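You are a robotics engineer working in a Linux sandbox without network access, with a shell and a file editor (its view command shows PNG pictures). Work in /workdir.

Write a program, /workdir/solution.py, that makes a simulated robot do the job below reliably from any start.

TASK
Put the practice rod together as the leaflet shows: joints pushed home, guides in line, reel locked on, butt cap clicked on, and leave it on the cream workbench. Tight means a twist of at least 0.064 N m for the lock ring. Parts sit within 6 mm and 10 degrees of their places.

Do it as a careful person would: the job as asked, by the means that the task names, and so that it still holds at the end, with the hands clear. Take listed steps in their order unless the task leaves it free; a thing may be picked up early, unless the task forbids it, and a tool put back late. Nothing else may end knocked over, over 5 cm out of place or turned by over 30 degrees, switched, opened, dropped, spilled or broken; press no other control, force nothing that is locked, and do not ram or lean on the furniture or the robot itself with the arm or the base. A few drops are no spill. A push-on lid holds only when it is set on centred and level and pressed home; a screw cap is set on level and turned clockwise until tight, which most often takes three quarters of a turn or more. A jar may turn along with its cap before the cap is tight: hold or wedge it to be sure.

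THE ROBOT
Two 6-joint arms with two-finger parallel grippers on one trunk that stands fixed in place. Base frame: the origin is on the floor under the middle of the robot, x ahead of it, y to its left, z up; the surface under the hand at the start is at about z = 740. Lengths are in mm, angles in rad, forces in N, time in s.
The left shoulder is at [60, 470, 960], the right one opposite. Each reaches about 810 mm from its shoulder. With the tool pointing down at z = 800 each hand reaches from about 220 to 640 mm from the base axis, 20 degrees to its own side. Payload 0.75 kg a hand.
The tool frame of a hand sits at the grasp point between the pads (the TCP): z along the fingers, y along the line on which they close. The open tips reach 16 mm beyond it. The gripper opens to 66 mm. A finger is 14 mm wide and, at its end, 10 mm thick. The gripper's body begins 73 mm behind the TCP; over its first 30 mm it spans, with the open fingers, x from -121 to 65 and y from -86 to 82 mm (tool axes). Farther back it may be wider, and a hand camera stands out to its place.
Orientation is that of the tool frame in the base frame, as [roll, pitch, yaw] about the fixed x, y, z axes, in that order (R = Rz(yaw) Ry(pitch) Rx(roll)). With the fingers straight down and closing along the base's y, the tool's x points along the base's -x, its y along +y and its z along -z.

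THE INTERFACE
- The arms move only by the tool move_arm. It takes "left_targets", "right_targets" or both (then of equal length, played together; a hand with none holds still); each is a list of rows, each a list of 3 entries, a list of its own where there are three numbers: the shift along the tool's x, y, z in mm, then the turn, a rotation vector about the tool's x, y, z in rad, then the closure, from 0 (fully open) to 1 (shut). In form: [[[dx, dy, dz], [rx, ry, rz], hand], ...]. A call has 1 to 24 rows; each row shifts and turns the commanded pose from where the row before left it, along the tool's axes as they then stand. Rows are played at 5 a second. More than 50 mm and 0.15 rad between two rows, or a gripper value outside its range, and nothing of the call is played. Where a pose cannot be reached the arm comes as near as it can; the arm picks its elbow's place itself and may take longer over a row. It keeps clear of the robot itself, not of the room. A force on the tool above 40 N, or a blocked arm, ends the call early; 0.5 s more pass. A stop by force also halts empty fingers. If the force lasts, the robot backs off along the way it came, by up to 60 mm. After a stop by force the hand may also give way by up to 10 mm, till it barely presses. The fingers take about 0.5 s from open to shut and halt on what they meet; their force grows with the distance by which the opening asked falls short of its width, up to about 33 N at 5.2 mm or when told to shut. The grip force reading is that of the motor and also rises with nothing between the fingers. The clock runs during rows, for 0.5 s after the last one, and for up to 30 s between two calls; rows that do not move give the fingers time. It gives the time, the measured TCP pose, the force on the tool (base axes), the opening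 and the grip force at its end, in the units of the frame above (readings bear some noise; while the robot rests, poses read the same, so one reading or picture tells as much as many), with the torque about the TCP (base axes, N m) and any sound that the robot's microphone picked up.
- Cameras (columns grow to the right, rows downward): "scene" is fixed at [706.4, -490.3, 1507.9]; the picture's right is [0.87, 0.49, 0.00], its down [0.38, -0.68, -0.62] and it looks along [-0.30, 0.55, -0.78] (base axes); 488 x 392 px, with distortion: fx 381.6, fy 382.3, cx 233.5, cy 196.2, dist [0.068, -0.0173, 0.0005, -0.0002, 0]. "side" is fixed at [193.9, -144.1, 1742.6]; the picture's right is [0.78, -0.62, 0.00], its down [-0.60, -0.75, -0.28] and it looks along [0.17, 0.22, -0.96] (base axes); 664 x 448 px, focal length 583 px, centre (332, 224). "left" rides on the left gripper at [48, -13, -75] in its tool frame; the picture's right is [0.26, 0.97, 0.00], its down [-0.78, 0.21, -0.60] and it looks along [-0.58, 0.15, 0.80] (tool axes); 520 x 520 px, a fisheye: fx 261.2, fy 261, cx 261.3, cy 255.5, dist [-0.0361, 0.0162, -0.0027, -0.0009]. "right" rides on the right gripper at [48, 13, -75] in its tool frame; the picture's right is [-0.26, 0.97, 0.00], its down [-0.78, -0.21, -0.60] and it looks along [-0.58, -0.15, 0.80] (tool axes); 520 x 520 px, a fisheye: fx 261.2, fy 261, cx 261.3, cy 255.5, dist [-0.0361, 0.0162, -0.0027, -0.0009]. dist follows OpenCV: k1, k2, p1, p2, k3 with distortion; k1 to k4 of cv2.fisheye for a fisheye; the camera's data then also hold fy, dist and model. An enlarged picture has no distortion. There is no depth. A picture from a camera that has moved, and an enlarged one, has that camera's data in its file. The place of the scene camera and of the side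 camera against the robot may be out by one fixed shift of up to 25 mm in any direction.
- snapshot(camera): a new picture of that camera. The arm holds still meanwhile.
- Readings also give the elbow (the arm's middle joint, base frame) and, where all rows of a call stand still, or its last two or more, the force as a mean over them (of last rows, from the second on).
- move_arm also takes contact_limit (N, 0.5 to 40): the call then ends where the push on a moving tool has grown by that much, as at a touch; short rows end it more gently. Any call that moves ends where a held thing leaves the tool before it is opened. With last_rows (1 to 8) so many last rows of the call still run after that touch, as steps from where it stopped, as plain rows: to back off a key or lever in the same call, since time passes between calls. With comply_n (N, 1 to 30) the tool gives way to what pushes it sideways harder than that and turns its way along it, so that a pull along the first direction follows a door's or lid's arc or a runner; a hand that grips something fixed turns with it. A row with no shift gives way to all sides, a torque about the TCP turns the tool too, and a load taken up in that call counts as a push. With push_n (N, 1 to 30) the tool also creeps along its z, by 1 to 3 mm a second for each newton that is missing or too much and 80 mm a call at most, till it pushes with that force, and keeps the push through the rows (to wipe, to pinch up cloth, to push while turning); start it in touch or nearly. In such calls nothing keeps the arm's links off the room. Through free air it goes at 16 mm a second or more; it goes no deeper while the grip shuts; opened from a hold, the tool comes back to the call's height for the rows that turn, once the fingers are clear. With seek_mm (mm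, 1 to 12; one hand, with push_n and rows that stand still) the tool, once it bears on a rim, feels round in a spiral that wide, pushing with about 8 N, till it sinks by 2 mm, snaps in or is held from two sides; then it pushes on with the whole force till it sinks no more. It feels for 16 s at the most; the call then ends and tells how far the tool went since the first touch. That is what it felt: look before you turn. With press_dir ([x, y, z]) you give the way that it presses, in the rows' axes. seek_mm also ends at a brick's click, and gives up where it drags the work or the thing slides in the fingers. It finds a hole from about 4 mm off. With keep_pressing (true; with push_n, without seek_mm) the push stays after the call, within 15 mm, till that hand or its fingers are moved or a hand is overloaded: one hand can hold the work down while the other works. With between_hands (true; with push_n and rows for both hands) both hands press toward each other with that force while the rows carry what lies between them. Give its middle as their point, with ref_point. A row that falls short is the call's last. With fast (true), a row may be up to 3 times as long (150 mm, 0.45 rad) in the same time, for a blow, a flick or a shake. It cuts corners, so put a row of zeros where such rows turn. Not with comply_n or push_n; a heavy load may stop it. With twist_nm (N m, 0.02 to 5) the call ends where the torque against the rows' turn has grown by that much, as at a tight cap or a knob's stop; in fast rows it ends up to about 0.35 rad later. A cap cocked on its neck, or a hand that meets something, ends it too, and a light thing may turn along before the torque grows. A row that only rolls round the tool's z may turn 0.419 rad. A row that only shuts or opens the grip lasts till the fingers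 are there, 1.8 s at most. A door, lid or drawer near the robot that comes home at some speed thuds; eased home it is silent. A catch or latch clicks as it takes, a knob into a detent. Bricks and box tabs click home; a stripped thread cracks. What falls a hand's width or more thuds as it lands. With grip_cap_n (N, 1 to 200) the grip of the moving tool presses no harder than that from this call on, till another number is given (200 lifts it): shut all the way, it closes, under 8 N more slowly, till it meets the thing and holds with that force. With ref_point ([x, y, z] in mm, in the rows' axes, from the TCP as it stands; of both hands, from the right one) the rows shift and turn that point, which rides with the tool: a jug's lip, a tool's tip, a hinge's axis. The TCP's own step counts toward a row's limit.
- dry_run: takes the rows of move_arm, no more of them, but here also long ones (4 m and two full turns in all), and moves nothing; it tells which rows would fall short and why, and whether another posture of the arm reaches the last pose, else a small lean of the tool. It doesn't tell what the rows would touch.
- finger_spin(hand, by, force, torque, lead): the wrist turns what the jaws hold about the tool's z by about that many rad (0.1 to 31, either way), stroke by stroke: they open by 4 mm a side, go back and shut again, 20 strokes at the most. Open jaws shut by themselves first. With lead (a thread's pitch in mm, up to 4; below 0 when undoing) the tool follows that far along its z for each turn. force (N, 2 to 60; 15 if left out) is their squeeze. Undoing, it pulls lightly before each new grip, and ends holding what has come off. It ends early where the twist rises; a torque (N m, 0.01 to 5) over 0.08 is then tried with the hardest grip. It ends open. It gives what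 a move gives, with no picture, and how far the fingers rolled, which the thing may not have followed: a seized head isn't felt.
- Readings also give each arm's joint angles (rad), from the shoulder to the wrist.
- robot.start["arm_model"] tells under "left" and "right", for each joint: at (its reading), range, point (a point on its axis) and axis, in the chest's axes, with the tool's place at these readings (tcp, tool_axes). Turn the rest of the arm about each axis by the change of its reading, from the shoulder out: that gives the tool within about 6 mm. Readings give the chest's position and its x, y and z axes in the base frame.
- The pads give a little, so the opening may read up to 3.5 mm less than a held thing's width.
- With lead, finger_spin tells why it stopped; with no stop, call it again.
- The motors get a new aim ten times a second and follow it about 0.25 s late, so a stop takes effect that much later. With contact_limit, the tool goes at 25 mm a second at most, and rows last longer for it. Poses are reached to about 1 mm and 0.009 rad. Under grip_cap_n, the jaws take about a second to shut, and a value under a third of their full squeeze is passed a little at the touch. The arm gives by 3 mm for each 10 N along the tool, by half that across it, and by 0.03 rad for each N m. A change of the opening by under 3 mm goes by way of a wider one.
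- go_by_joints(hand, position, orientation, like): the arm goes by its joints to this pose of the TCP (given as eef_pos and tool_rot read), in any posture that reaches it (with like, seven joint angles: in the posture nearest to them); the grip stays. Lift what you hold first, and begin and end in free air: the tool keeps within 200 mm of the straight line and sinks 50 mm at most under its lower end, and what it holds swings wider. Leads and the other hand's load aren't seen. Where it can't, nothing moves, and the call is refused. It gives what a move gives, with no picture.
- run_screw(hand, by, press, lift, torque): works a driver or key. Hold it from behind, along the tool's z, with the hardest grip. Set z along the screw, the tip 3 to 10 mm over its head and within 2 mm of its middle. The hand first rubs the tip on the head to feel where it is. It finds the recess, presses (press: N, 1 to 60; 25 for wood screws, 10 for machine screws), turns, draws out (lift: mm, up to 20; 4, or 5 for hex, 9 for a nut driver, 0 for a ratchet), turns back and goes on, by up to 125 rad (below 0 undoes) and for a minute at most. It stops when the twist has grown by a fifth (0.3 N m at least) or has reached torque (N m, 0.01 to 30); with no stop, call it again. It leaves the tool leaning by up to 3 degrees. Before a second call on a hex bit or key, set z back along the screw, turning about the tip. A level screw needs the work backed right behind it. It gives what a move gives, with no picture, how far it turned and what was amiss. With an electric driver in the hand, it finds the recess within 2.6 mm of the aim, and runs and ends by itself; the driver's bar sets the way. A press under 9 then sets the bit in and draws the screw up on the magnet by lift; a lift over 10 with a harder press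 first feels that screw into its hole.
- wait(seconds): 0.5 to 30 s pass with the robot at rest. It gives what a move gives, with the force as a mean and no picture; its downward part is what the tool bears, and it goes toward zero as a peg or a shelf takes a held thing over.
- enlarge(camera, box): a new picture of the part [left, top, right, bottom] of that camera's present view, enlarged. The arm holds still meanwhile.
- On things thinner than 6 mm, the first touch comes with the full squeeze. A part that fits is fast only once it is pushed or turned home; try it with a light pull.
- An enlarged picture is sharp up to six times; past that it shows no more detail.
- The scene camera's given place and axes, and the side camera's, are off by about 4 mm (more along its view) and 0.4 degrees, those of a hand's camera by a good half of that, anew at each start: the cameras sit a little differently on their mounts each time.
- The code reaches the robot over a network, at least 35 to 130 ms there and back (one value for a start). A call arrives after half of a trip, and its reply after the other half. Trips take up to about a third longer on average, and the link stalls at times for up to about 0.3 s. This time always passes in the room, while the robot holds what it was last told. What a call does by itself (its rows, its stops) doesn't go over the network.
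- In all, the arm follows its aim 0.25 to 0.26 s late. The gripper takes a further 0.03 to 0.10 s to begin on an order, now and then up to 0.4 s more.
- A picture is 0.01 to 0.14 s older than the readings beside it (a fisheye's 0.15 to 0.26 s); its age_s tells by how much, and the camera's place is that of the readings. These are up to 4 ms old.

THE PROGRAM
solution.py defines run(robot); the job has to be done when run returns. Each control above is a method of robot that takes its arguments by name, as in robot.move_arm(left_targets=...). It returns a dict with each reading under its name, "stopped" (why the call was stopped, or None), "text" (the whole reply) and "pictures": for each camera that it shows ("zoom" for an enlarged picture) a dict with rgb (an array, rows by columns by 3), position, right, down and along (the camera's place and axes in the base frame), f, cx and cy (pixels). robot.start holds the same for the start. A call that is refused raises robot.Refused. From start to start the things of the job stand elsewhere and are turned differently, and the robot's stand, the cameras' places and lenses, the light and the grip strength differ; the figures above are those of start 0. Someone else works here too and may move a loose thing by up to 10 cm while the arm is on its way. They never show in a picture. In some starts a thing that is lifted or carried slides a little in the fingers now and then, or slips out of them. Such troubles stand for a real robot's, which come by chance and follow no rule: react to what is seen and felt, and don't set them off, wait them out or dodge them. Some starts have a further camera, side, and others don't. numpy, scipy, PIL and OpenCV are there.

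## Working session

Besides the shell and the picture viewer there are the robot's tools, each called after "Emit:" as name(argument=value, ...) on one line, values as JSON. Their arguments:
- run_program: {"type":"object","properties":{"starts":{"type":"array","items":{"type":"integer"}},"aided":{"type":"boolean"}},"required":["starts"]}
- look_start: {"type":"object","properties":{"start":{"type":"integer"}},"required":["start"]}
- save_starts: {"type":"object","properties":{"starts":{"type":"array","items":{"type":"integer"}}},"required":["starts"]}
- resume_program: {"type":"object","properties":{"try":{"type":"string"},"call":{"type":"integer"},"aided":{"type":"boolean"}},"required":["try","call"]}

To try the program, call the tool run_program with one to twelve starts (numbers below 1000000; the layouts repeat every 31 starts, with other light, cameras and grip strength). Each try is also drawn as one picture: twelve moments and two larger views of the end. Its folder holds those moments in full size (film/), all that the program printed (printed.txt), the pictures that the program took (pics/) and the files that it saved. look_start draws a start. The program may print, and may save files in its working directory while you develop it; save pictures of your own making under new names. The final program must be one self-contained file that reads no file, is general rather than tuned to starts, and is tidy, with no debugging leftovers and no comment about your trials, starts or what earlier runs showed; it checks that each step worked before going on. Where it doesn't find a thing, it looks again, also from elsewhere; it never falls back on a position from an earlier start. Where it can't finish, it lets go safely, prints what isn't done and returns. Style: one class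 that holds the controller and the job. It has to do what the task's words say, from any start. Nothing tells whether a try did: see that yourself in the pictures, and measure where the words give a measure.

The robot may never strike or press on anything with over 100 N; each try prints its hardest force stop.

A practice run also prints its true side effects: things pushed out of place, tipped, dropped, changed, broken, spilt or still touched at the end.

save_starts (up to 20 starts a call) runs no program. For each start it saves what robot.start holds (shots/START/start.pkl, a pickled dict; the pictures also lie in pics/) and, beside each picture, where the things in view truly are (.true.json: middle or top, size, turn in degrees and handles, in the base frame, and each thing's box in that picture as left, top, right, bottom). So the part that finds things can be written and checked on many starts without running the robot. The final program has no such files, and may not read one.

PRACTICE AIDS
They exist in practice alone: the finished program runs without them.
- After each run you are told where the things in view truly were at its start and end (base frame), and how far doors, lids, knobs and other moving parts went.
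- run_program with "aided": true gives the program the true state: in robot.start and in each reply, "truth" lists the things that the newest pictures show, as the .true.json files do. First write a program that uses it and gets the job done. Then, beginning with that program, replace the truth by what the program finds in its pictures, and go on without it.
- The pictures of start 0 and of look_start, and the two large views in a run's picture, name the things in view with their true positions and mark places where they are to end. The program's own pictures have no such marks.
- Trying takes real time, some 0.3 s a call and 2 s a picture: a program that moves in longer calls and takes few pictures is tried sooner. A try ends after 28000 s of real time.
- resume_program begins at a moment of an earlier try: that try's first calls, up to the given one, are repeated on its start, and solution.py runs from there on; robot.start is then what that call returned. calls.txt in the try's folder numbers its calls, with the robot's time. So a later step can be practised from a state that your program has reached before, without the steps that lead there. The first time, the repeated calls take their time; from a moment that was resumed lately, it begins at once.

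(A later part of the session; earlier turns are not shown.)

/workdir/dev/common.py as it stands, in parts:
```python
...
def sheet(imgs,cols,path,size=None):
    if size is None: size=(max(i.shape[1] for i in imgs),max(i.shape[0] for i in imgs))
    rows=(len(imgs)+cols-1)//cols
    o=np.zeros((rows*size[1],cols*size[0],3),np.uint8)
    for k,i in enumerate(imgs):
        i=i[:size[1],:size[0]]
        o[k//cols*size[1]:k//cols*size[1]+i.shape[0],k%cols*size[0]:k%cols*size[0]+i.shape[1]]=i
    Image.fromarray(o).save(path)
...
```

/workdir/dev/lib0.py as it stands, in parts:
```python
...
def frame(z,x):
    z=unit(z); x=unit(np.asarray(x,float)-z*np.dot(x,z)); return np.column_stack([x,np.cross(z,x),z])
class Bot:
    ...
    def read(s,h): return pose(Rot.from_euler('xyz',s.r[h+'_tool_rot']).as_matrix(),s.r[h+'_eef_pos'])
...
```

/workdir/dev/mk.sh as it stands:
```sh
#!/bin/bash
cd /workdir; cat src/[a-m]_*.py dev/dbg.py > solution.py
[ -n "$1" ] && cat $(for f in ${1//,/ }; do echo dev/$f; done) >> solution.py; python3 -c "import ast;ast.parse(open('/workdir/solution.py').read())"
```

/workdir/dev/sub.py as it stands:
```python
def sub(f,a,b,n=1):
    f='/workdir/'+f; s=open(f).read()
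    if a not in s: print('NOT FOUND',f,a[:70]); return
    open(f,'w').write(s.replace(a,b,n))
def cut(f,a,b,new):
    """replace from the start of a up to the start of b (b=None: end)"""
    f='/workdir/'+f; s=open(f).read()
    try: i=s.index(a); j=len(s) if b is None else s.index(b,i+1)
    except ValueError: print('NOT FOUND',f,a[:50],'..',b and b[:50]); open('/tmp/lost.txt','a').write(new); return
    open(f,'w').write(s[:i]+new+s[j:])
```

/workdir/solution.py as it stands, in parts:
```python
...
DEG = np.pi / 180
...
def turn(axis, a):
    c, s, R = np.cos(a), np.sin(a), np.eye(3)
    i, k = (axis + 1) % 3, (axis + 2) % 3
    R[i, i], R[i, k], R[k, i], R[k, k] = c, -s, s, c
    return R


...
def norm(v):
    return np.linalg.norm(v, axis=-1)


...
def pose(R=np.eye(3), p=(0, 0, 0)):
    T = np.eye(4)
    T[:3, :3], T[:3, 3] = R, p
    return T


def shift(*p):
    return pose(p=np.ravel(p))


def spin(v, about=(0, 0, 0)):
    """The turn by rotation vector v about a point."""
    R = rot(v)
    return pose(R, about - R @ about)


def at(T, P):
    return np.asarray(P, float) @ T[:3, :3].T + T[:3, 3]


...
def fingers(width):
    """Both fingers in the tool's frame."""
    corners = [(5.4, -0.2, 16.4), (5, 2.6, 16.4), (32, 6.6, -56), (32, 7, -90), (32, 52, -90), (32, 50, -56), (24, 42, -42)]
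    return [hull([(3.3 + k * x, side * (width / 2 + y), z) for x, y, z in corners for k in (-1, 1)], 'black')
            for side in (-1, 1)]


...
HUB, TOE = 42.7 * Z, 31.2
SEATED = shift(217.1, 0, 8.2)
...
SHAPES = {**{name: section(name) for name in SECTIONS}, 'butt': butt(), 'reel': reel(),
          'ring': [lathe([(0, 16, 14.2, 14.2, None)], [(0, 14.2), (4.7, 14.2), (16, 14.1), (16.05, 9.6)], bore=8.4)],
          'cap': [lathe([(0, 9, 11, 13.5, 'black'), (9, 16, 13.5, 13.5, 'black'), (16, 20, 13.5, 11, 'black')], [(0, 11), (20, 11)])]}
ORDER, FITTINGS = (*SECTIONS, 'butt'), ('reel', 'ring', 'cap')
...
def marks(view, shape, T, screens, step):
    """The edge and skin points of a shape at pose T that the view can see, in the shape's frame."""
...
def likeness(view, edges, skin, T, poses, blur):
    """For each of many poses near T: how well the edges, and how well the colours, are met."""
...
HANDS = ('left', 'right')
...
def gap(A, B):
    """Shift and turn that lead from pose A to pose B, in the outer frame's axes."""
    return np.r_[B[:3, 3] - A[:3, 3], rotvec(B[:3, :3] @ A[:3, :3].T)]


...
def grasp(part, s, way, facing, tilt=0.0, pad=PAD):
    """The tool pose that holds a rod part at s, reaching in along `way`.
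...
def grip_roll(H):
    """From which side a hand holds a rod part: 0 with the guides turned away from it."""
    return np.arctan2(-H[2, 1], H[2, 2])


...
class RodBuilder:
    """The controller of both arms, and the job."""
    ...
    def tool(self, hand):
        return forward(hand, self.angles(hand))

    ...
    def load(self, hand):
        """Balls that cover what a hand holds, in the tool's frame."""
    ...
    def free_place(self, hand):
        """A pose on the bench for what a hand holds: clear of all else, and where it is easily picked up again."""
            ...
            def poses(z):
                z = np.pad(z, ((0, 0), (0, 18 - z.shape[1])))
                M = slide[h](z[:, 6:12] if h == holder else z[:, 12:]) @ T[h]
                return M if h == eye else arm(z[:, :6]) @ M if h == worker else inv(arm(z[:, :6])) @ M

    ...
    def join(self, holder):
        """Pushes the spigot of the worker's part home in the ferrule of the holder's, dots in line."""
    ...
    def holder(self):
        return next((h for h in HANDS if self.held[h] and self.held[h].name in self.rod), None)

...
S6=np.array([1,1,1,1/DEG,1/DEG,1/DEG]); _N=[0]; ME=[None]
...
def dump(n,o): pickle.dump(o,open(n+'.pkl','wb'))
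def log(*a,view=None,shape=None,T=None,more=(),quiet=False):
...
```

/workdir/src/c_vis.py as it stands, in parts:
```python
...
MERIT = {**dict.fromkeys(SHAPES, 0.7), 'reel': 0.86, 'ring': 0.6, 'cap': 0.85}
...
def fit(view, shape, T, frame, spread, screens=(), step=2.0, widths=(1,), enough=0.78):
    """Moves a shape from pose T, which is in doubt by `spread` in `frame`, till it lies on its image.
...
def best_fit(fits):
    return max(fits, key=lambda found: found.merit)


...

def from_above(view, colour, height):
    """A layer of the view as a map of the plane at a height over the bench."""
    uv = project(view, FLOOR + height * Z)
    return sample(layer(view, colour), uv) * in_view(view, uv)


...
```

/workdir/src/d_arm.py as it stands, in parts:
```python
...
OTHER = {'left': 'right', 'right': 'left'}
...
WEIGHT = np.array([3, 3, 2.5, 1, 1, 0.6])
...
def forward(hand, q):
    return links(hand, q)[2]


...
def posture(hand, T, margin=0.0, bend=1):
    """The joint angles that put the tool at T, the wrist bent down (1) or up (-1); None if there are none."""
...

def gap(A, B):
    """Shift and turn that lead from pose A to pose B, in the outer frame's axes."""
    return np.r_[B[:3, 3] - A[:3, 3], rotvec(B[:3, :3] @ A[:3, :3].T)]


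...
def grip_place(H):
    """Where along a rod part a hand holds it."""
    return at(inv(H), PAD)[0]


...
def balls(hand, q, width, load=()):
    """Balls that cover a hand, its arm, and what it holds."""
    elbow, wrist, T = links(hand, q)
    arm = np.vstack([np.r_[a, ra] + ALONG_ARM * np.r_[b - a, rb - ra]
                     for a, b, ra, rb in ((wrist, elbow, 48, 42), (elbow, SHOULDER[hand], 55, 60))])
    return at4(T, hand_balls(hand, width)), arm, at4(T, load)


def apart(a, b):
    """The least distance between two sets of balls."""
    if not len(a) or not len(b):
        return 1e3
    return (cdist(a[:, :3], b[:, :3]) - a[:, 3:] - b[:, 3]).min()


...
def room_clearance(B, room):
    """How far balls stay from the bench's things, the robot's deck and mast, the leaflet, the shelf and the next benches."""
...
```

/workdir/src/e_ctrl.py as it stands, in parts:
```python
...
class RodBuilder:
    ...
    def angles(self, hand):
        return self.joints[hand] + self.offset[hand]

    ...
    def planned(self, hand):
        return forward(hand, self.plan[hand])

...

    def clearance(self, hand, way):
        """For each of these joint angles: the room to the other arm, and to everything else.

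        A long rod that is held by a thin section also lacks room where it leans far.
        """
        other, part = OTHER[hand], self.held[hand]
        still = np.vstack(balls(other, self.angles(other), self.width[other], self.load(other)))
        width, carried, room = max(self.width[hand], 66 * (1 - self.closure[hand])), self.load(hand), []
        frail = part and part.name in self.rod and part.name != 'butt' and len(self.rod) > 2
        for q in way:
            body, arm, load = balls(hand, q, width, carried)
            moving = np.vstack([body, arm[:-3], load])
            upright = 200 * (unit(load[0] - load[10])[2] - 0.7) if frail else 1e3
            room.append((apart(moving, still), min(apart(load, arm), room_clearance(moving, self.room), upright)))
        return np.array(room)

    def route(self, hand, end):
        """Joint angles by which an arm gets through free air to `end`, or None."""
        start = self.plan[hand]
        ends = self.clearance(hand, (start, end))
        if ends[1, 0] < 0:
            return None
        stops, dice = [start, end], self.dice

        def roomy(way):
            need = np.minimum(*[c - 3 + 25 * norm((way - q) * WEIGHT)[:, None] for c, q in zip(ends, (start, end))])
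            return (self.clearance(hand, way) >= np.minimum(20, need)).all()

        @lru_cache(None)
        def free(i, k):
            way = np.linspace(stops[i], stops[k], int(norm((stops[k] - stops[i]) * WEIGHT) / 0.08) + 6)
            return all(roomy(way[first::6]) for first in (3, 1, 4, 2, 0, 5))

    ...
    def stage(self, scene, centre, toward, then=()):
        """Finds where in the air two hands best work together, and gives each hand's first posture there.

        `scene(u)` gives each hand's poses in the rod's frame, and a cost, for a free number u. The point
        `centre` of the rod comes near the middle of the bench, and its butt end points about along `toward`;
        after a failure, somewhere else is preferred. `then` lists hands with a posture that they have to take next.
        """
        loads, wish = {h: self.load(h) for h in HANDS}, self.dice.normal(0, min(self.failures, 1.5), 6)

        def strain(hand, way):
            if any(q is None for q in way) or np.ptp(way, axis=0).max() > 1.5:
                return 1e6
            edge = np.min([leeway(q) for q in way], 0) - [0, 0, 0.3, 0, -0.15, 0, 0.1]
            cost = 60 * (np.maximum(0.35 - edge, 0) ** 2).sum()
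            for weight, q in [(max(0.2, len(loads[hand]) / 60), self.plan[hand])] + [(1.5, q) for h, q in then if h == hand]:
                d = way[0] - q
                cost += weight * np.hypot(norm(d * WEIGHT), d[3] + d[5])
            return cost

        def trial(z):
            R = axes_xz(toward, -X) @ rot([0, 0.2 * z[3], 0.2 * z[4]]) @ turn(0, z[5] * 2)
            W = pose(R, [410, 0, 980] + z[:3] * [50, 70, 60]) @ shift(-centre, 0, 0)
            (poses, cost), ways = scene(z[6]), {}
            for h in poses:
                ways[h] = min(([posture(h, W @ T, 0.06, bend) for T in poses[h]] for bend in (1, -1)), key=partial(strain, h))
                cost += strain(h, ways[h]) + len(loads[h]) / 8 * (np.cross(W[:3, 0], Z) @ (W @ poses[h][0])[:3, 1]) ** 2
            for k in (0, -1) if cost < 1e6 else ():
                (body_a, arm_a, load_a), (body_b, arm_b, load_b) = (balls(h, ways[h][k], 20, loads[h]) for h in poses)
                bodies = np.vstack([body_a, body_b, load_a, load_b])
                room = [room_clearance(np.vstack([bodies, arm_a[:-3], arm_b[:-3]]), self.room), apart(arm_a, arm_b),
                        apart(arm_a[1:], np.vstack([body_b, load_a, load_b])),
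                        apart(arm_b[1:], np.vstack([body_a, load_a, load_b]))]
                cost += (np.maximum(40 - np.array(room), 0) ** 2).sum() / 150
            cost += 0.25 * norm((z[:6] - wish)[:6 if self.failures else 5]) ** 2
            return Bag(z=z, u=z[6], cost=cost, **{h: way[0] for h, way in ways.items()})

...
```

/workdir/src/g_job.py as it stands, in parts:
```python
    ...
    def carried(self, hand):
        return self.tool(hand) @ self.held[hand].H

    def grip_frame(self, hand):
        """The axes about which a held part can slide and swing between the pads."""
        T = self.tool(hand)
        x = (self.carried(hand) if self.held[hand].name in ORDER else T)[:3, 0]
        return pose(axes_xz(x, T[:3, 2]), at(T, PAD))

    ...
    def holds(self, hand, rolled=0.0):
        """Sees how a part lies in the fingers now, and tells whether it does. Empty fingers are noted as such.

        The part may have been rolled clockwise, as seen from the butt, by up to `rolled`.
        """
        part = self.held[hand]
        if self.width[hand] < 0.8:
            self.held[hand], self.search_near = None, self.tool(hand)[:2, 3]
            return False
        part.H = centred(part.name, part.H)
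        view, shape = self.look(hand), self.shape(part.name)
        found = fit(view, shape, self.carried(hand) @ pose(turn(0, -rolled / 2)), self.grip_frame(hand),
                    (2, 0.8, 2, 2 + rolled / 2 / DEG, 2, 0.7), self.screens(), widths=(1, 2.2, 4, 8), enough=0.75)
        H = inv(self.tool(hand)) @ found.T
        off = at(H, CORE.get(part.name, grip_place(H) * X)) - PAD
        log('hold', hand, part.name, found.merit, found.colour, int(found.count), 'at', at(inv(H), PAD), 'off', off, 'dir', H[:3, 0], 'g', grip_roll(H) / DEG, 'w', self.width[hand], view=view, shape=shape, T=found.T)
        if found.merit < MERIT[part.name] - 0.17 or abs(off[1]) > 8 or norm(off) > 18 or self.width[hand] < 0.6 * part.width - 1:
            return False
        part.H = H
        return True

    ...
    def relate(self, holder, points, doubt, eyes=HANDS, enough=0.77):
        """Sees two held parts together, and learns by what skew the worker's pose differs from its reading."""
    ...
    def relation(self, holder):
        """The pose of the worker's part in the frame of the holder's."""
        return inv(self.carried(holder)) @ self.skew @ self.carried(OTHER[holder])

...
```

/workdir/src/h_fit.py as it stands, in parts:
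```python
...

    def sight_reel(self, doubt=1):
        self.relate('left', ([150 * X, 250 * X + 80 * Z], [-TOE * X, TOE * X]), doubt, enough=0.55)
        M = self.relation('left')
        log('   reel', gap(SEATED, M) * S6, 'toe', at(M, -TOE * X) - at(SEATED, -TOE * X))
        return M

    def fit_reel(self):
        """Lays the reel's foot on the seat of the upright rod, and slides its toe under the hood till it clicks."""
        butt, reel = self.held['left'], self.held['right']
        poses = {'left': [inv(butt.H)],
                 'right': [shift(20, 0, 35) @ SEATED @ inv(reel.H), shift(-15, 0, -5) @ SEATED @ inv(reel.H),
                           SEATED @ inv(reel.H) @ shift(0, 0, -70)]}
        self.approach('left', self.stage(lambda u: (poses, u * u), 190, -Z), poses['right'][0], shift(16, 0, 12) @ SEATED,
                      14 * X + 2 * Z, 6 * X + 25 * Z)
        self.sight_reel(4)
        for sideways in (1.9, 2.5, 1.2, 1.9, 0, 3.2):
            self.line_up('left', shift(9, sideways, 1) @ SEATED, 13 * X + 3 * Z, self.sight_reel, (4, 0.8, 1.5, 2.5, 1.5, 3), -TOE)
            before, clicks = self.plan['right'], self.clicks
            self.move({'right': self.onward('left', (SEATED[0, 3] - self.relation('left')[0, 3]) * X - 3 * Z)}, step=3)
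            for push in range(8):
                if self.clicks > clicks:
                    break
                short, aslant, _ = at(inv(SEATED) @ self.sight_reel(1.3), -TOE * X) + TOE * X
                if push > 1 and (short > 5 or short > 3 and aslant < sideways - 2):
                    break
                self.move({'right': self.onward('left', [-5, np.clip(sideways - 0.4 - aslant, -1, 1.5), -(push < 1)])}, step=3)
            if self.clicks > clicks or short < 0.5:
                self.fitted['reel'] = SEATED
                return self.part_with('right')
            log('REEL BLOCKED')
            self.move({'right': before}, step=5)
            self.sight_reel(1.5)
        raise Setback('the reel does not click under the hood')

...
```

```bash
cd /workdir/dev; cat > t_hood2.py <<'E'
import pickle,sys,glob,re,time
exec(open('/workdir/solution.py').read())
def hood_scores(view,T,screens,rolls,blur=1):
    out=[]
    for roll in rolls:
        M=T@pose(turn(0,roll))
        e,k=marks(view,SHAPES['butt'][2:],M,screens+[(M,SHAPES['butt'][:2])],1.)
        out.append(likeness(view,e,k,M,M[None],blur)[0,0]*min(1,e[:,6].sum()/15) if len(e) else 0)
    return np.array(out)
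rolls=np.arange(-30,31,2)*DEG
for r in sorted(glob.glob('/workdir/runs/04[3-7]*')):
    L=open(r+'/log.txt').read().split('\n')
    k=[i for i,l in enumerate(L) if 'hold right reel' in l]
    kk=[i for i,l in enumerate(L) if 'DONE reel' in l]
    if not kk: continue
    starts=[int(re.search(r'\[(\d+)\]',L[j]).group(1)) for j in k if j<kk[0] and any('  reel [' in l for l in L[j+1:j+3])]
    for i in starts:
      o=[]
      for n in (1,3,5):
        S=[]
        for eye,j in (('l',i+n),('r',i+n+1)):
            d=pickle.load(open(f'{r}/d{j:03d}.pkl','rb')); v=Bag(**d); v.rgb=v.rgb.astype(np.float32); v.maps={}
            T,R=(d['fitT'],d['more'][0]) if eye=='l' else (d['more'][0],d['fitT'])
            S.append(hood_scores(v,T,[(R,SHAPES['reel'])]+[(d['tools'][h],fingers(d['width'][h])) for h in HANDS],rolls))
        t=S[0]+S[1]
        o.append('l %3.0f(%.2f) r %3.0f(%.2f) both %3.0f(%.2f|%.2f)'%(rolls[S[0].argmax()]/DEG,S[0].max(),rolls[S[1].argmax()]/DEG,S[1].max(),rolls[t.argmax()]/DEG,t.max(),t[15]))
      print(r[-8:],' | '.join(o))
E
time python3 t_hood2.py
```

```text
_start48 l   0(0.13) r  -2(0.47) both   0(0.60|0.60) | l   0(0.11) r   0(0.45) both   0(0.57|0.57) | l   0(0.18) r   0(0.44) both   0(0.62|0.62)
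_start63 l  -4(0.20) r  -2(0.45) both  -2(0.65|0.60) | l  -4(0.19) r  -2(0.46) both  -2(0.65|0.61) | l  -2(0.27) r  -2(0.44) both  -2(0.71|0.67)
_start66 l   0(0.14) r   0(0.45) both   0(0.59|0.59) | l  -2(0.14) r   0(0.49) both   0(0.63|0.63) | l   2(0.22) r   0(0.49) both   0(0.71|0.71)
_start74 l  -2(0.27) r   0(0.39) both   0(0.64|0.64) | l  -2(0.23) r   0(0.38) both   0(0.60|0.60) | l   0(0.13) r   0(0.37) both   0(0.50|0.50)
_start82 l   0(0.20) r  -2(0.46) both  -2(0.66|0.64) | l   2(0.24) r   0(0.48) both   0(0.71|0.71) | l   6(0.20) r   0(0.47) both   0(0.66|0.66)
start102 l   0(0.11) r  -2(0.43) both   0(0.54|0.54) | l   0(0.11) r   0(0.40) both   0(0.51|0.51) | l  -4(0.20) r   0(0.46) both   0(0.66|0.66)
_start76 l  -2(0.16) r   0(0.24) both   0(0.41|0.41) | l  -2(0.25) r   0(0.30) both   0(0.55|0.55) | l   0(0.24) r   0(0.29) both   0(0.53|0.53)
_start78 l  12(0.07) r   2(0.45) both   2(0.51|0.48) | l  -2(0.15) r   0(0.44) both  -2(0.59|0.58) | l   0(0.18) r   2(0.43) both   0(0.60|0.60)
start105 l  -2(0.20) r   0(0.38) both   0(0.58|0.58) | l  -2(0.17) r   0(0.39) both   0(0.56|0.56) | l  -2(0.22) r  -2(0.43) both  -2(0.65|0.65)
start110 l   2(0.16) r   0(0.47) both   0(0.63|0.63) | l  -2(0.12) r   0(0.44) both   0(0.55|0.55) | l   0(0.10) r   0(0.44) both   0(0.54|0.54)
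start112 l  -2(0.18) r   0(0.33) both   0(0.50|0.50) | l   0(0.22) r   0(0.32) both   0(0.54|0.54) | l   0(0.26) r   0(0.33) both   0(0.58|0.58)
start117 l   2(0.21) r   0(0.44) both   0(0.65|0.65) | l   2(0.20) r   2(0.45) both   2(0.65|0.63) | l  -2(0.27) r   2(0.41) both   2(0.67|0.66)
_start89 l   0(0.27) r  -6(0.43) both  -4(0.68|0.58) | l   0(0.25) r  -6(0.43) both  -4(0.67|0.60) | l  -2(0.23) r  -6(0.42) both  -2(0.65|0.60)
_start94 l   0(0.26) r  -2(0.42) both  -2(0.68|0.67) | l   0(0.23) r   0(0.45) both   0(0.68|0.68) | l   0(0.24) r   0(0.44) both   0(0.68|0.68)
_start99 l -14(0.23) r -12(0.32) both -14(0.52|0.06) | l -14(0.09) r -12(0.42) both -12(0.50|0.13) | l -14(0.11) r -12(0.38) both -12(0.48|0.13)
_start99 l -12(0.18) r -10(0.42) both -10(0.59|0.21) | l -12(0.18) r  -8(0.50) both -10(0.65|0.27) | l -12(0.18) r -10(0.49) both -10(0.66|0.25)
_start99 l -10(0.27) r -10(0.47) both -10(0.74|0.25) | l -14(0.31) r -10(0.51) both -10(0.81|0.33) | l -14(0.30) r -10(0.50) both -10(0.77|0.32)
_start99 l   4(0.27) r   0(0.28) both   0(0.55|0.55) | l   4(0.20) r   2(0.28) both   2(0.47|0.47) | l   2(0.20) r   0(0.31) both   0(0.51|0.51)
real	0m47.269s
user	0m45.583s
sys	0m1.300s
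```

```bash
cd /workdir; awk '$1>868 && $1<990' runs/047_start113/log.txt | grep -vE "lower|dot" | cut -c1-200 | tail -14; cd dev; python3 - <<'E'
import pickle,cv2,numpy as np,re
from common import sheet
ims=[]
L=open('/workdir/runs/047_start113/log.txt').read().split('\n')
k=[i for i,l in enumerate(L) if 'SETBACK 1 the butt part has slipped' in l][0]
n=int(re.search(r'\[(\d+)\]',L[k-1]).group(1))
for r,idx in (('99',(163,164,165,166)),('113',(n-1,n,n+1,n+2))):
    for i in idx:
        im=pickle.load(open(f'/workdir/runs/047_start{r}/d{i:03d}.pkl','rb'))['rgb']; im=cv2.resize(im,(380,380),interpolation=cv2.INTER_AREA); cv2.putText(im,f'{r}:{i}',(5,20),0,.7,(0,255,255),2); ims.append(im)
sheet(ims,4,'/workdir/v/s1.png')
E
grep -n "thud" /workdir/runs/047_*/texts.txt | cut -c1-260
```

```text
 903.9 [172] hold right butt 0.45 0.41 304 at [77.38 33.9   8.08] off [-16.02   0.11  30.95] dir [-0.89  0.01 -0.46] g 103.47 w 18.00
 903.9  travel right 2 [ 61.  52. 403.  15.]
 921.1     residual right [ 1.42 -1.43 -2.3  -0.56  0.66 -1.03]
 921.1 [173] hold right butt 0.51 0.40 301 at [68.42 18.61  1.31] off [-7.25 -0.1  17.19] dir [-0.92 -0.01 -0.39] g 94.01 w 18.00
 921.1  free place (-54, array([ 497., -266.,  753.]), array([ 0.14, -0.99])) 120
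 921.1  travel left 2 [404.  94. 716.  43.]
 959.4     residual left [ 3.18  1.02 -1.22  0.43  1.52 -0.05]
 959.4  making way (park) for right
 959.4  travel left 2 [716.  43. 716.  43.]
 987.1     residual left [ 3.94  3.6  -0.8   0.63  1.59 -0.16]
 987.1  NO WAY [711.8   15.39 269.5   26.61]
 987.1  SETBACK 2 there is no free way for the right hand travel < put_down < regroup < attempt
 987.1 [174] hold right butt 0.49 0.40 325 at [70.65 23.47  2.14] off [-9.1  -3.66 21.43] dir [-0.91 -0.08 -0.4 ] g 102.11 w 17.60
 987.1  travel right 2 [712.  15. 712.  15.]
/workdir/runs/047_start99/texts.txt:405:405 move_arm {} clock: 763.5 | left joints allow a turn about the tool's z of: [4.887, -1.047] | heard: thud
```

View /workdir/v/s1.png

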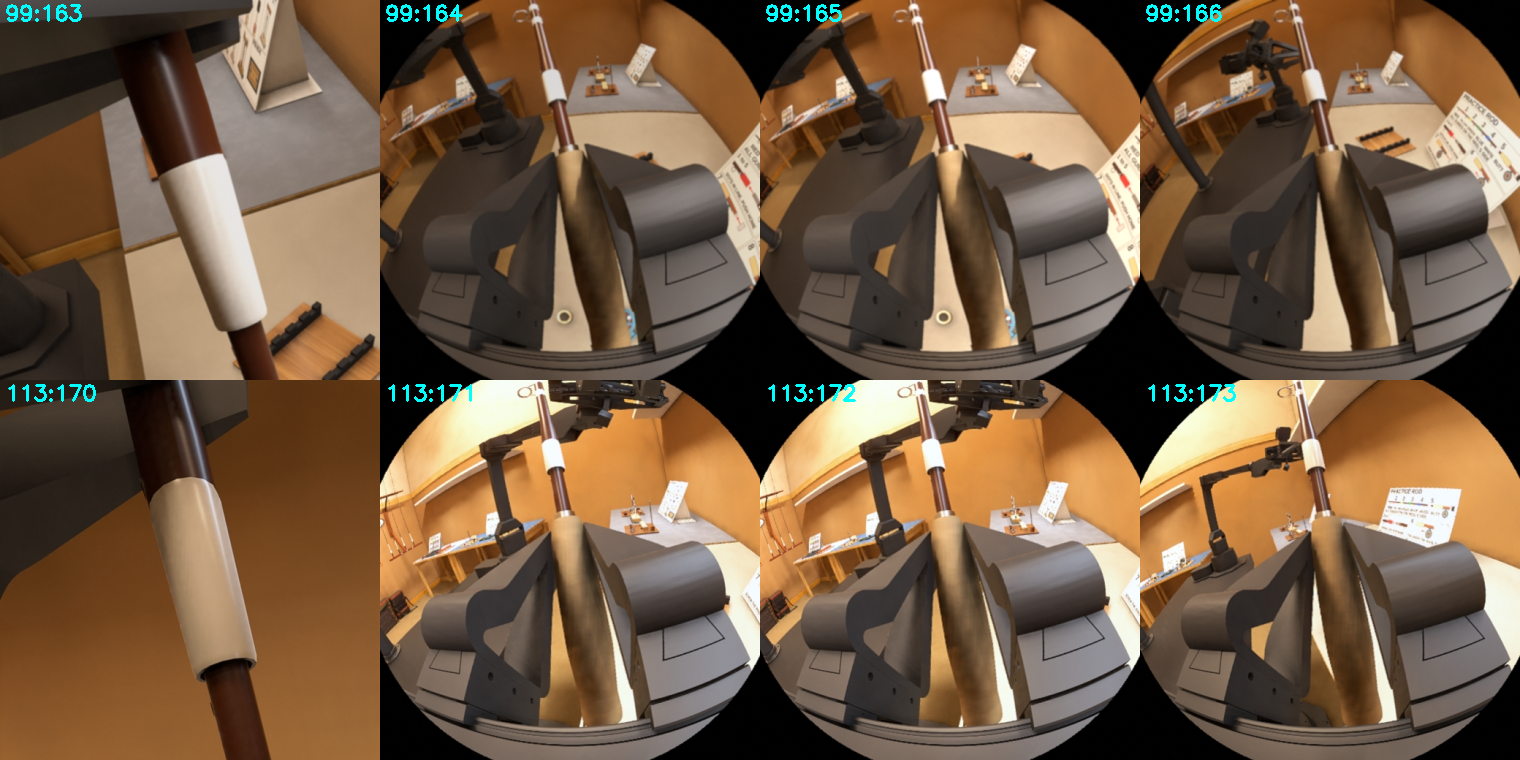

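```bash
cd /workdir; cp -r src bak/src_ctx10; cat dev/sub.py; cat dev/fake.py | head -60; ls runs/047_start113/noway* | head -3; grep -n "slipped" -B3 runs/047_start89/log.txt | cut -c1-170 | head -16
```

```text
def sub(f,a,b,n=1):
    f='/workdir/'+f; s=open(f).read()
    if a not in s: print('NOT FOUND',f,a[:70]); return
    open(f,'w').write(s.replace(a,b,n))
def cut(f,a,b,new):
    """replace from the start of a up to the start of b (b=None: end)"""
    f='/workdir/'+f; s=open(f).read()
    try: i=s.index(a); j=len(s) if b is None else s.index(b,i+1)
    except ValueError: print('NOT FOUND',f,a[:50],'..',b and b[:50]); open('/tmp/lost.txt','a').write(new); return
    open(f,'w').write(s[:i]+new+s[j:])
"""kinematic dry run of solution.py: python3 fake.py START.. (vision stubbed)"""
import sys,os,time,pickle,json,glob
os.environ['OMP_NUM_THREADS']='1'
src=open('/workdir/solution.py').read(); exec(src)
from common import load,truth
D='/tmp/fk%s'%sys.argv[1]; os.makedirs(D,exist_ok=True); os.chdir(D)
class Fake:
    Refused=KeyError
    def __init__(s,n):
        s.start=dict(load(n)); s.start['truth']=[dict(v,name=k) for k,v in truth(n).items()]; s.q={}; s.w={h:66. for h in HANDS}; s.t=0; s.calls=0
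        for h in HANDS: s.q[h]=np.array(s.start[h+'_joint angles'])[[0,1,3,4,5,6]]*s.sg(h)
    def sg(s,h): return np.array([-SIDE[h],1,1,-SIDE[h],1,-SIDE[h]])
    def out(s):
        r=dict(stopped=None,text='',clock=s.t); s.calls+=1
        for h in HANDS: r.update({h+'_joint angles':np.insert(s.q[h]*s.sg(h),2,0).tolist(),h+'_width':s.w[h],h+'_grasp_force':32,h+'_force':[0,0,0],h+'_moment':[0.,0.,0.]})
        return r
    def move_arm(s,**k):
        for h in HANDS:
            rows=k.get(h+'_targets',[])
            T=forward(h,s.q[h]); assert len(rows)<=24
            for d,r,c in rows:
                assert norm(np.array(d))<=50 and norm(np.array(r))<=(.15 if any(d) or any(r[:2]) else .419),(d,r)
                T=T@pose(rot(r),d); s.w[h]=max(4,66*(1-c))
                Q=[q for q in (posture(h,T,-.21,b) for b in (1,-1)) if q is not None]; assert Q,(h,T)
                s.q[h]=min(Q,key=lambda q:norm(q-s.q[h]))
            if rows: n=len(rows)
        s.t+=n*.2+.6; return s.out()
    def go_by_joints(s,hand,like,**k): s.q[hand]=np.delete(like,2)*s.sg(hand); s.t+=2; return s.out()
    def wait(s,**k): return s.out()
    def enlarge(s,camera,box): return dict(text='',pictures={'zoom':s.start['pictures'][camera]})
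    def finger_spin(s,hand,**k): s.w[hand]=36; return s.out()
    def snapshot(s,camera): s.calls+=1; return dict(text='',pictures=s.start['pictures'],truth=s.start['truth'])
def buttT(t):
    a=np.radians(t['yaw']); x=heading(a)
    if x[1]>0: x=-x
    z=np.cross(Z,-x)
    return pose(axes_xz(x,z),np.array([*t['centre'][:2],766])-138.5*x-0.5*z)
def reelT(t):
    r=t['small fly reel']; pv=[v for k,v in t.items() if 'spool' in k][0]['pivot']; d=np.subtract(r['centre'][:2],pv[:2]); z=-heading(np.arctan2(d[1],d[0]))
    return pose(np.column_stack([np.cross(Z,z),Z,z]),np.array([*pv[:2],757])-HUB[2]*z)
def world(n):
    t=truth(n); W={'rest':restT(t['section rest']),'butt':buttT(t['cork-gripped butt section']),'reel':reelT(t)}
    for k,v in (('ring','lock ring'),('cap','butt cap')): W[k]=pose(axes_xz(Z,X),[*t[v]['centre'][:2],740])
    for k in SLOTS: W[k]=W['rest']@SLOTS[k]
    return W,t['cream workbench']['top'][0]-340
G=Bag(); TROUBLE=float(os.environ.get('TROUBLE',0))
def stub():
    R=RodBuilder
    def cal(s):
        for h in HANDS: s.park(h)
        s.find(['rest']); T=s.place['rest']
        for h in HANDS:
            for q in s.sight_poses(h,T[:3,3]): s.travel(h,q)
            s.park(h)
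        s.place = {'rest': T, **{name: T @ slot for name, slot in SLOTS.items()}}
        s.room.edge, s.search_near, s.calibrated = G.edge, np.array([470, -120]), True
    R.calibrate=cal
    def spot(s,hand,view,name):
        T=G.W[name]; P=at(T,[BULK[name][:,:3].mean(0)]) if name not in ORDER else at(T,BULK[name][[1,5,-2],:3])
        if norm(project(view,P)-view.c).max()<225 and norm(P-view.T[:3,3]).max()<560 and not any(hides(f,s.mount[hand][:3,3],at(inv(s.tool(hand)),P)).any() for f in fingers(55)): return T
runs/047_start113/noway_458.pkl
runs/047_start113/noway_463.pkl
runs/047_start113/noway_468.pkl
553- 971.6  travel right 4 [37. 40. 23. 46.]
554- 989.0     residual right [ 0.66 -0.5  -0.79 -0.02  0.35 -0.23]
555- 989.0 [197] hold right reel 0.68 0.01 391 at [ 0.15  3.79 42.05] off [-0.65 -0.15 -0.22] dir [0.01 1.   0.  ] g 90.51 w 60.90
556: 989.0  SETBACK 1 the reel part has slipped in the right hand check_hold < approach < fit_reel < step < attempt
--
563-1004.0  travel right 2 [74. 46. 23. 36.]
564-1007.8     residual right [ 1.45 -1.14 -1.36 -0.14  0.22 -0.1 ]
565-1007.8 [201] hold right reel 0.68 0.01 391 at [ 0.25  3.83 42.02] off [-0.68 -0.24 -0.18] dir [0.01 1.   0.  ] g 90.54 w 60.90
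566:1007.8  SETBACK 2 the reel part has slipped in the right hand check_hold < approach < fit_reel < step < attempt
--
576-1033.0  travel right 3 [280.  45.  23.  45.]
577-1041.8     residual right [-0.97 -1.74 -3.81 -0.72  0.63 -0.15]
578-1041.8 [206] hold right reel 0.68 0.02 391 at [ 0.07  3.22 42.28] off [-0.42 -0.04 -0.78] dir [0.06 1.   0.  ] g 90.22 w 60.70
579:1041.8  SETBACK 3 the reel part has slipped in the right hand check_hold < approach < fit_reel < step < attempt
```

```bash
cd /workdir; awk '$1>770 && $1<1130' runs/047_start110/log.txt | grep -E "joint|MISSED|SETB|hold|relate|OVER|PICK|stage" | awk '/relate/{r=$3" "$4" "$5" "$6; next} {print $0, (/joint/? r:"")}' | cut -c1-170 | head -75
```

```text
 782.6 [155] hold right butt 1.08 0.65 241 at [69.7   1.99 -0.87] off [-0.74 -0.21  2.03] dir [-0.94  0.   -0.34] g 71.99 w 18.10 
 782.6  stage 5.26 [ 0.57 -0.26  2.81  0.1   0.57  0.01  0.43] [-1.16  0.41  1.06 -1.94 -0.96  1.77] [0.51 0.75 1.36 1.88 1.52 1.01] 
 789.4 [156] hold left white 1.03 0.30 76 at [156.72   0.44  -0.87] off [ 0.25  0.24 -0.91] dir [ 0.96 -0.    0.27] g -167.07 w 7.30 
 801.8 [157] hold right butt 0.96 0.36 241 at [69.71  2.11 -0.95] off [-0.76 -0.21  2.17] dir [-0.94  0.   -0.33] g 71.16 w 18.00 
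 804.4  SETBACK 1 the butt part has rolled in the right hand sight_joint < join < step < attempt [0.96 0.93 0.97 0.82]
 811.1 [160] hold left white 0.95 0.24 76 at [156.63   0.38  -0.09] off [ 0.04  0.36 -0.14] dir [ 0.97 -0.01  0.24] g -171.07 w 7.30 
 811.1 [161] hold right butt 0.99 0.37 244 at [69.67  0.04  2.19] off [-0.72 -0.2   2.06] dir [-0.94  0.   -0.33] g -175.76 w 18.00 
 811.1  stage 4.20 [ 0.17  1.09  2.77  0.12  0.88 -0.19  0.22] [-1.2   0.32  1.19 -1.84 -1.4   1.5 ] [ 1.2   0.73  1.46  0.86 -1.22  2.26] 
 816.3 [162] hold left white 1.02 0.38 74 at [156.57   0.14  -0.26] off [ 0.06  0.09 -0.27] dir [ 0.97 -0.    0.23] g -170.52 w 7.00 
 828.0 [163] hold right butt 0.95 0.16 245 at [69.33 -0.01  1.97] off [-0.64 -0.13  1.86] dir [-0.95  0.   -0.33] g -175.75 w 18.00 
 830.6     joint [11.78 -3.92 -1.63] [-4.91 -1.22 -0.42] [0.99 0.97 0.96 0.83]
 836.5     joint [ 5.65 -1.14  0.89] [ 0.49 -0.79 -0.05] [1. 0.95 0.93 0.82]
 842.5     joint [ 5.47 -0.05 -1.76] [-0.55  0.3  -0.19] [1. 0.96 0.94 0.8
 848.6     joint [6.13 0.51 0.34] [-0.22 -0.04 -0.35] [1. 0.96 0.92 0.8
 854.4     joint [-3.    0.47  3.65] [-0.47 -0.81  0.05] [0.99 0.95 0.87 0.95]
 854.4  MISSED 
 859.7     joint [2.8  0.93 1.  ] [-1.75 -0.49 -0.73] [0.99 0.94 0.95 0.89]
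 866.3     joint [10.58 -0.22 -1.03] [0.22 0.24 0.28] [0.99 0.97 0.94 0.78]
 872.9     joint [ 7.53  0.34 -2.26] [-0.29 -0.43 -0.07] [1. 0.95 0.95 0.78]
 880.0     joint [4.24 2.04 0.64] [ 0.35 -0.77 -0.27] [0.99 0.95 0.95 0.84]
 887.0     joint [ 4.85 -1.33 -0.51] [-0.66  0.45  0.04] [0.99 0.96 0.95 0.81]
 893.2     joint [-5.66  0.17  3.24] [-0.76  0.32  0.23] [0.98 0.97 0.87 0.93]
 893.2  MISSED 
 898.7     joint [ 2.34 -1.22  1.29] [-1.6   0.98 -0.36] [0.99 0.95 0.94 0.83]
 905.1     joint [ 5.63  1.14 -0.3 ] [-0.06 -0.48  0.14] [0.99 0.96 0.93 0.79]
 911.2     joint [-0.13  0.46 -1.68] [ 0.34 -2.37  0.56] [0.99 0.94 0.99 0.87]
 911.2  MISSED 
 916.7     joint [5.69 1.4  0.79] [-0.87 -1.05 -0.47] [0.99 0.93 0.91 0.85]
 923.5     joint [ 8.4   0.1  -2.19] [ 0.01 -0.36  0.38] [0.99 0.96 0.93 0.79]
 929.1     joint [ 4.43 -0.86 -1.1 ] [ 0.5 -0.8  0.2] [0.98 0.95 0.96 0.82]
 935.9     joint [ 6.8   1.29 -0.45] [-0.41  0.66 -0.11] [0.99 0.95 0.93 0.81]
 942.8     joint [4.04 1.03 0.67] [-0.04 -0.65  0.13] [0.98 0.95 0.94 0.83]
 948.1     joint [-5.17  0.32  2.6 ] [-0.33 -0.19  0.44] [0.99 0.9 0.87 0.9
 948.1  MISSED 
 953.6     joint [1.04 0.55 4.72] [-1.09  2.14 -0.57] [0.99 0.95 0.85 0.9
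 953.6  SETBACK 2 the butt spigot does not find its ferrule join < step < attempt 
 960.4 [206] hold left white 1.03 0.41 76 at [156.5    0.12  -0.47] off [ 0.11  0.1  -0.47] dir [ 0.97 -0.    0.24] g -177.43 w 7.00 
 960.4 [207] hold right butt 0.95 0.15 249 at [69.09 -0.04  2.43] off [-0.84 -0.08  2.28] dir [-0.94 -0.01 -0.35] g -177.17 w 17.90 
 960.4  stage 9.98 [ 0.57 -0.38  2.87  0.22 -0.12  0.08  0.02] [-1.19  0.5   0.93 -1.9  -1.04  1.91] [ 1.19  0.87  1.22  1.16 -1.64  2.14] 
 966.9 [208] hold left white 0.95 0.33 73 at [156.55   0.08  -0.27] off [ 0.07  0.06 -0.27] dir [0.97 0.01 0.26] g -177.06 w 7.00 
 970.4 [209] hold right butt 0.96 0.19 250 at [69.08 -0.06  2.2 ] off [-0.76 -0.05  2.07] dir [-0.94 -0.01 -0.35] g -177.36 w 17.90 
 973.1     joint [17.56 -4.52  1.83] [-0.24 -1.57  0.61] [0.88 0.95 0.82 0.91]
 979.7     joint [ 2.57 -0.69 -0.46] [-0.26  0.67 -0.95] [0.94 0.95 0.83 0.84]
 985.3     joint [-0.1  -1.48 -1.43] [-0.35  1.65 -0.21] [0.91 0.97 0.97 0.83]
 985.3  MISSED 
 991.2     joint [ 1.12  0.06 -1.37] [-0.72  2.32 -1.49] [0.92 0.95 0.96 0.78]
 999.0     joint [ 5.96 -1.24  1.97] [ 0.12 -2.31  0.73] [0.98 0.92 0.78 0.94]
1007.3     joint [4.76 0.24 1.33] [-0.81 -1.38  0.31] [0.91 0.96 0.8 0.89]
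1014.5     joint [ 3.23 -0.68  0.84] [-0.07 -0.08  0.05] [0.91 0.95 0.84 0.98]
1020.9     joint [ 2.85 -0.72  1.24] [-0.19 -1.52  0.39] [0.87 0.96 0.86 0.93]
1020.9  MISSED 
1026.9     joint [ 2.22 -0.71  0.51] [-0.73  0.29 -0.8 ] [0.9 0.99 0.84 0.95]
1033.5     joint [ 6.22  0.78 -1.48] [0.03 0.32 0.74] [0.91 0.95 0.87 0.93]
1040.5     joint [ 3.5  -0.61 -0.88] [-0.37  0.37  0.12] [0.9 0.96 0.86 0.86]
1046.9     joint [ 0.88 -0.92 -0.22] [-0.56  1.63  0.77] [0.88 0.97 0.93 0.88]
1046.9  MISSED 
1052.5     joint [3.38 0.19 0.41] [-0.65  0.18 -0.17] [0.89 0.96 0.83 0.87]
1059.4     joint [ 3.72 -0.38 -1.72] [-0.03  1.81 -0.05] [0.92 0.97 0.86 0.78]
1066.1     joint [5.04 0.18 0.72] [-0.02 -1.26  0.37] [0.91 0.98 0.81 0.93]
1071.2     joint [ 1.84 -0.71  1.6 ] [ 0.08 -1.7   1.43] [0.92 0.96 0.85 0.92]
1071.2  MISSED 
1075.8     joint [1.64 1.17 1.77] [-0.59 -1.33 -0.17] [0.9 0.97 0.87 0.88]
1075.8  SETBACK 3 the butt spigot does not find its ferrule join < step < attempt 
1082.4 [244] hold left white 1.00 0.23 75 at [156.62   0.28  -1.26] off [ 0.36  0.23 -1.22] dir [0.96 0.   0.28] g -177.76 w 7.00 
1082.4 [245] hold right butt 0.95 0.18 247 at [69.14 -0.06  2.49] off [-0.89 -0.03  2.33] dir [-0.93 -0.01 -0.36] g -177.95 w 17.80 
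1082.4  stage 9.27 [-1.32 -1.66  2.91  0.29 -0.02  0.24 -0.6 ] [-1.35  0.57  0.77 -2.05 -0.97  2.08] [ 1.29  0.7   1.58 -1.75  2.02 -0.92] 
1087.6 [246] hold left white 0.91 0.22 75 at [156.59   0.27  -1.56] off [ 0.43  0.23 -1.51] dir [0.96 0.   0.28] g -178.39 w 7.00 
1116.3 [247] hold right butt 0.94 0.12 246 at [69.28 -0.01  2.81] off [-1.01 -0.08  2.62] dir [-0.93 -0.01 -0.36] g -178.16 w 17.80 
1118.7     joint [ 9.23 -4.78  0.64] [0.06 1.46 0.35] [0.96 0.92 0.95 0.86]
1124.8     joint [4.55 0.75 0.24] [-0.08 -0.07  0.18] [0.95 0.91 0.92 0.87]
```

```bash
cd /workdir/dev; cat > /tmp/ed.py <<'E'
from sub import *
# hood roll
cut('src/h_fit.py',"    def sight_reel(self","    def fit_reel",'''    def sight_reel(self, doubt=1):
        """Sees how the reel stands to the seat. In more doubt, the roll of the rod is taken anew from the hood."""
        views = self.relate('left', ([150 * X, 250 * X + 80 * Z], [-TOE * X, TOE * X]), doubt, enough=0.55)
        if doubt > 1.4:
            screens = [(self.tool('left'), fingers(self.width['left'])), (self.skew @ self.carried('right'), SHAPES['reel'])]
            self.held['left'].H = self.held['left'].H @ pose(turn(0, hood_roll(views.values(), self.carried('left'), screens)))
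        M = self.relation('left')
        log('   reel', gap(SEATED, M) * S6, 'toe', at(M, -TOE * X) - at(SEATED, -TOE * X))
        return M

''')
sub('src/c_vis.py',"def from_above(",'''def hood_roll(views, T, screens):
    """The roll that brings the hood of a butt at T onto the hood in the pictures."""
    rolls, body, hood = np.arange(-34, 35, 2) * DEG, SHAPES['butt'][:2], SHAPES['butt'][2:]
    met = -0.2 * abs(rolls)
    for (i, roll), view in product(enumerate(rolls), views):
        M = T @ pose(turn(0, roll))
        edges, skin = marks(view, hood, M, screens + [(M, body)], 1)
        met[i] += likeness(view, edges, skin, M, M[None], 1)[0, 0] * min(1, edges[:, 6].sum() / 15)
    log('   hood', met.max(), met[17], np.average(rolls, weights=np.exp(met / 0.02)) / DEG)
    return np.average(rolls, weights=np.exp(met / 0.02))


def from_above(''')
# holds
cut('src/g_job.py',"        found = fit(view, shape, self.carried(hand) @ pose(turn(0, -rolled / 2))","        H = inv(self.tool(hand)) @ found.T",
'''        frame, tried = self.grip_frame(hand), []
        for swing in (0, -25, 25, -50, 50)[:5 if part.name in ORDER else 1]:
            T = spin(swing * DEG * frame[:3, 1], frame[:3, 3]) @ self.carried(hand) @ pose(turn(0, -rolled / 2))
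            tried.append(fit(view, shape, T, frame, (2, 0.8, 2, 2 + rolled / 2 / DEG, 2, 0.7), self.screens(),
                             widths=(3, 6) if swing else (1, 2.2, 4, 8), enough=0.75))
            if best_fit(tried).merit > 0.68:
                break
        found = best_fit(tried)
''')
sub('src/g_job.py',"if found.merit < MERIT[part.name] - 0.17 or","if found.merit < min(0.7, MERIT[part.name]) - 0.17 or")
E
PYTHONPATH=. python3 /tmp/ed.py; ./mk.sh
cat > t_sw.py <<'E'
import pickle,sys,glob,re,time,os
exec(open('/workdir/solution.py').read())
os.makedirs('/tmp/tt',exist_ok=True); os.chdir('/tmp/tt')
from common import sheet
def log(*a,**k): print(*[('%.2f'%x if isinstance(x,(float,np.floating)) else x) for x in a])
d0,extra=pickle.load(open('/workdir/runs/047_start113/noway_458.pkl','rb'))
for r,i in (('113',171),('113',173),('113',174),('99',164),('99',166)):
    d=pickle.load(open(f'/workdir/runs/047_start{r}/d{i:03d}.pkl','rb')); v=Bag(**d); v.rgb=v.rgb.astype(np.float32); v.maps={}
    b=RodBuilder.__new__(RodBuilder); b.__dict__.update(pickle.loads(pickle.dumps(d0))); b.width=d['width']
    b.tool=lambda h:d['tools'][h]; b.look=lambda h:v
    if r=='99': b.held['right'].H=inv(grasp(np.eye(4),66,-Y,-1,20*DEG))@np.eye(4); print('g',grip_roll(b.held['right'].H)/DEG)
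    t=time.time(); print(r,i,b.holds('right'),time.time()-t)
    if i==174: pickle.dump(b.held['right'].H,open('/tmp/H113.pkl','wb'))
E
python3 t_sw.py
```

```text
hold right butt 0.86 0.43 311 at [70.82  6.47  0.86] off [-4.16 -0.06  5.03] dir [-0.77 -0.01 -0.64] g 97.54 w 18.00
113 171 True 8.282816410064697
hold right butt 0.84 0.40 312 at [70.79  6.63  0.62] off [-4.23 -0.07  5.15] dir [-0.77 -0.01 -0.64] g 95.37 w 18.00
113 173 True 9.110945701599121
hold right butt 0.85 0.41 306 at [70.71  6.81  0.73] off [-4.34 -0.09  5.29] dir [-0.77 -0.01 -0.63] g 96.31 w 17.60
113 174 True 9.263116598129272
g 90.0
hold right butt 0.74 0.42 290 at [64.22  9.14  1.24] off [-5.83 -0.51  7.14] dir [-0.78  0.02 -0.63] g 102.04 w 16.30
99 164 True 5.492520570755005
g 90.0
hold right butt 0.71 0.38 282 at [68.3  11.69 -0.89] off [-7.88 -0.71  8.65] dir [-0.74  0.03 -0.67] g 90.69 w 16.30
99 166 True 8.841367959976196
```

```bash
cd /workdir/dev; cat > /tmp/ed.py <<'E'
from sub import *
cut('src/e_ctrl.py',"    def clearance(self","    def route(self",'''    def clearance(self, hand, way):
        """For each of these joint angles: the room to the other arm, and to everything else."""
        other = OTHER[hand]
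        still = np.vstack(balls(other, self.angles(other), self.width[other], self.load(other)))
        width, carried, room = max(self.width[hand], 66 * (1 - self.closure[hand])), self.load(hand), []
        for q in way:
            body, arm, load = balls(hand, q, width, carried)
            moving = np.vstack([body, arm[:-3], load])
            room.append((apart(moving, still), min(apart(load, arm), room_clearance(moving, self.room))))
        return np.array(room)

    def leaning(self, hand, way):
        """How much a long rod leans at worst that can bend or swing in the grip; up to 1 is harmless."""
        part = self.held[hand]
        if hand != self.holder() or len(self.rod) < 3 or self.fitted or part.name == 'butt' and grip_place(part.H) > 100:
            return 0
        return max(np.arccos(-(forward(hand, q) @ part.H)[2, 0]) for q in way) / (0.35 if part.name == 'butt' else 0.6)

''')
sub('src/e_ctrl.py',"""        stops, dice = [start, end], self.dice
""","""        stops, dice = [start, end], self.dice
        lean = max(1, 1.1 * self.leaning(hand, stops)) + self.failures
""")
sub('src/e_ctrl.py',"return (self.clearance(hand, way) >= np.minimum(20, need)).all()","return self.leaning(hand, way) < lean and (self.clearance(hand, way) >= np.minimum(20, need)).all()")
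# stage: keep an upright rod upright
sub('src/e_ctrl.py',"""        loads, wish = {h: self.load(h) for h in HANDS}, self.dice.normal(0, min(self.failures, 1.5), 6)
""","""        loads, wish = {h: self.load(h) for h in HANDS}, self.dice.normal(0, min(self.failures, 1.5), 6)
        top_heavy = (toward[2] == -1) * sum(map(len, loads.values())) / 4
""")
sub('src/e_ctrl.py',"""                cost += strain(h, ways[h]) + len(loads[h]) / 8 * (np.cross(W[:3, 0], Z) @ (W @ poses[h][0])[:3, 1]) ** 2
""","""                swinging = np.cross(W[:3, 0], Z) @ (W @ poses[h][0])[:3, 1]
                cost += strain(h, ways[h]) + max(top_heavy, len(loads[h]) / 8) * swinging ** 2
""")
sub('src/e_ctrl.py',"""                d = way[0] - q
                cost += weight * np.hypot(norm(d * WEIGHT), d[3] + d[5])
""","""                cost += weight * effort(way[0] - q)
""")
sub('src/d_arm.py',"def gap(A, B):",'''def effort(d):
    """How much trouble a change of the joint angles is; above all, one that winds the hand round."""
    return np.hypot(norm(d * WEIGHT), d[3] + d[5])


def gap(A, B):''')
E
PYTHONPATH=. python3 /tmp/ed.py; ./mk.sh
cat > t_nw.py <<'E'
import pickle,sys,glob,re,time,os
os.environ['OMP_NUM_THREADS']='1'
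exec(open('/workdir/solution.py').read())
os.chdir('/tmp/tt')
def log(*a,**k): print(*[('%.2f'%x if isinstance(x,(float,np.floating)) else x) for x in a])
d0,extra=pickle.load(open('/workdir/runs/047_start113/noway_458.pkl','rb'))
b=RodBuilder.__new__(RodBuilder); b.__dict__.update(d0); b.held['right'].H=pickle.load(open('/tmp/H113.pkl','rb'))
print(b.plan, extra, b.leaning('right',[b.plan['right']]), b.planned('right'))
for k in range(4):
    T=b.free_place('right'); part=b.held['right']
    for bend in (1,-1):
        qs=[posture('right',shift(0,0,up)@T@inv(part.H),0.06,bend) for up in (95,0)]
        if qs[0] is None: print(bend,'none'); continue
        t=time.time(); r=b.route('right',qs[0]); print(bend,qs[0],qs[1] is not None,effort(qs[0]-b.plan['right']),r and len(r),time.time()-t)
E
python3 t_nw.py
```

```text
{'left': array([ 1.28, -0.39,  1.9 ,  0.  ,  1.64, -0.02]), 'right': array([-0.24,  0.06,  2.69, -1.31, -1.69, -2.79])} ('right', array([0.14, 0.49, 1.63, 0.4 , 0.99, 1.34])) 1.3579489702667855 [[  -0.12    0.9     0.42  330.  ]
 [  -0.18   -0.43    0.88 -340.  ]
 [   0.98    0.03    0.21 1020.  ]
 [   0.      0.      0.      1.  ]]
free place (9, array([ 497., -284.,  753.]), array([ 0.09, -1.  ])) 120
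1 [-0.04  0.51  1.71  0.8   1.08  0.94] True 7.703775930069095 None 11.377272367477417
-1 [-0.04  0.51  1.71 -2.35 -1.08 -2.2 ] True 3.1595643429029976 3 2.885542392730713
free place (9, array([ 490., -264.,  753.]), array([ 0.14, -0.99])) 120
1 [0.01 0.52 1.69 0.79 1.09 0.95] True 7.734642582309846 None 10.248442649841309
-1 [ 0.01  0.52  1.69 -2.35 -1.09 -2.2 ] True 3.2223653257596188 4 2.990156888961792
free place (9, array([ 479., -284.,  753.]), array([ 0.12, -0.99])) 120
1 [-0.04  0.48  1.76  0.8   1.08  0.9 ] True 7.6089886985763915 None 11.467203378677368
-1 [-0.04  0.48  1.76 -2.35 -1.08 -2.24] True 3.0153031574268727 3 2.6862051486968994
free place (9, array([ 476., -239.,  753.]), array([ 0.08, -1.  ])) 120
1 [0.07 0.45 1.81 0.85 0.99 0.97] True 7.686199315988427 None 10.373938083648682
-1 [ 0.07  0.45  1.81 -2.29 -0.99 -2.17] True 2.9742727919259635 4 2.7073700428009033
```

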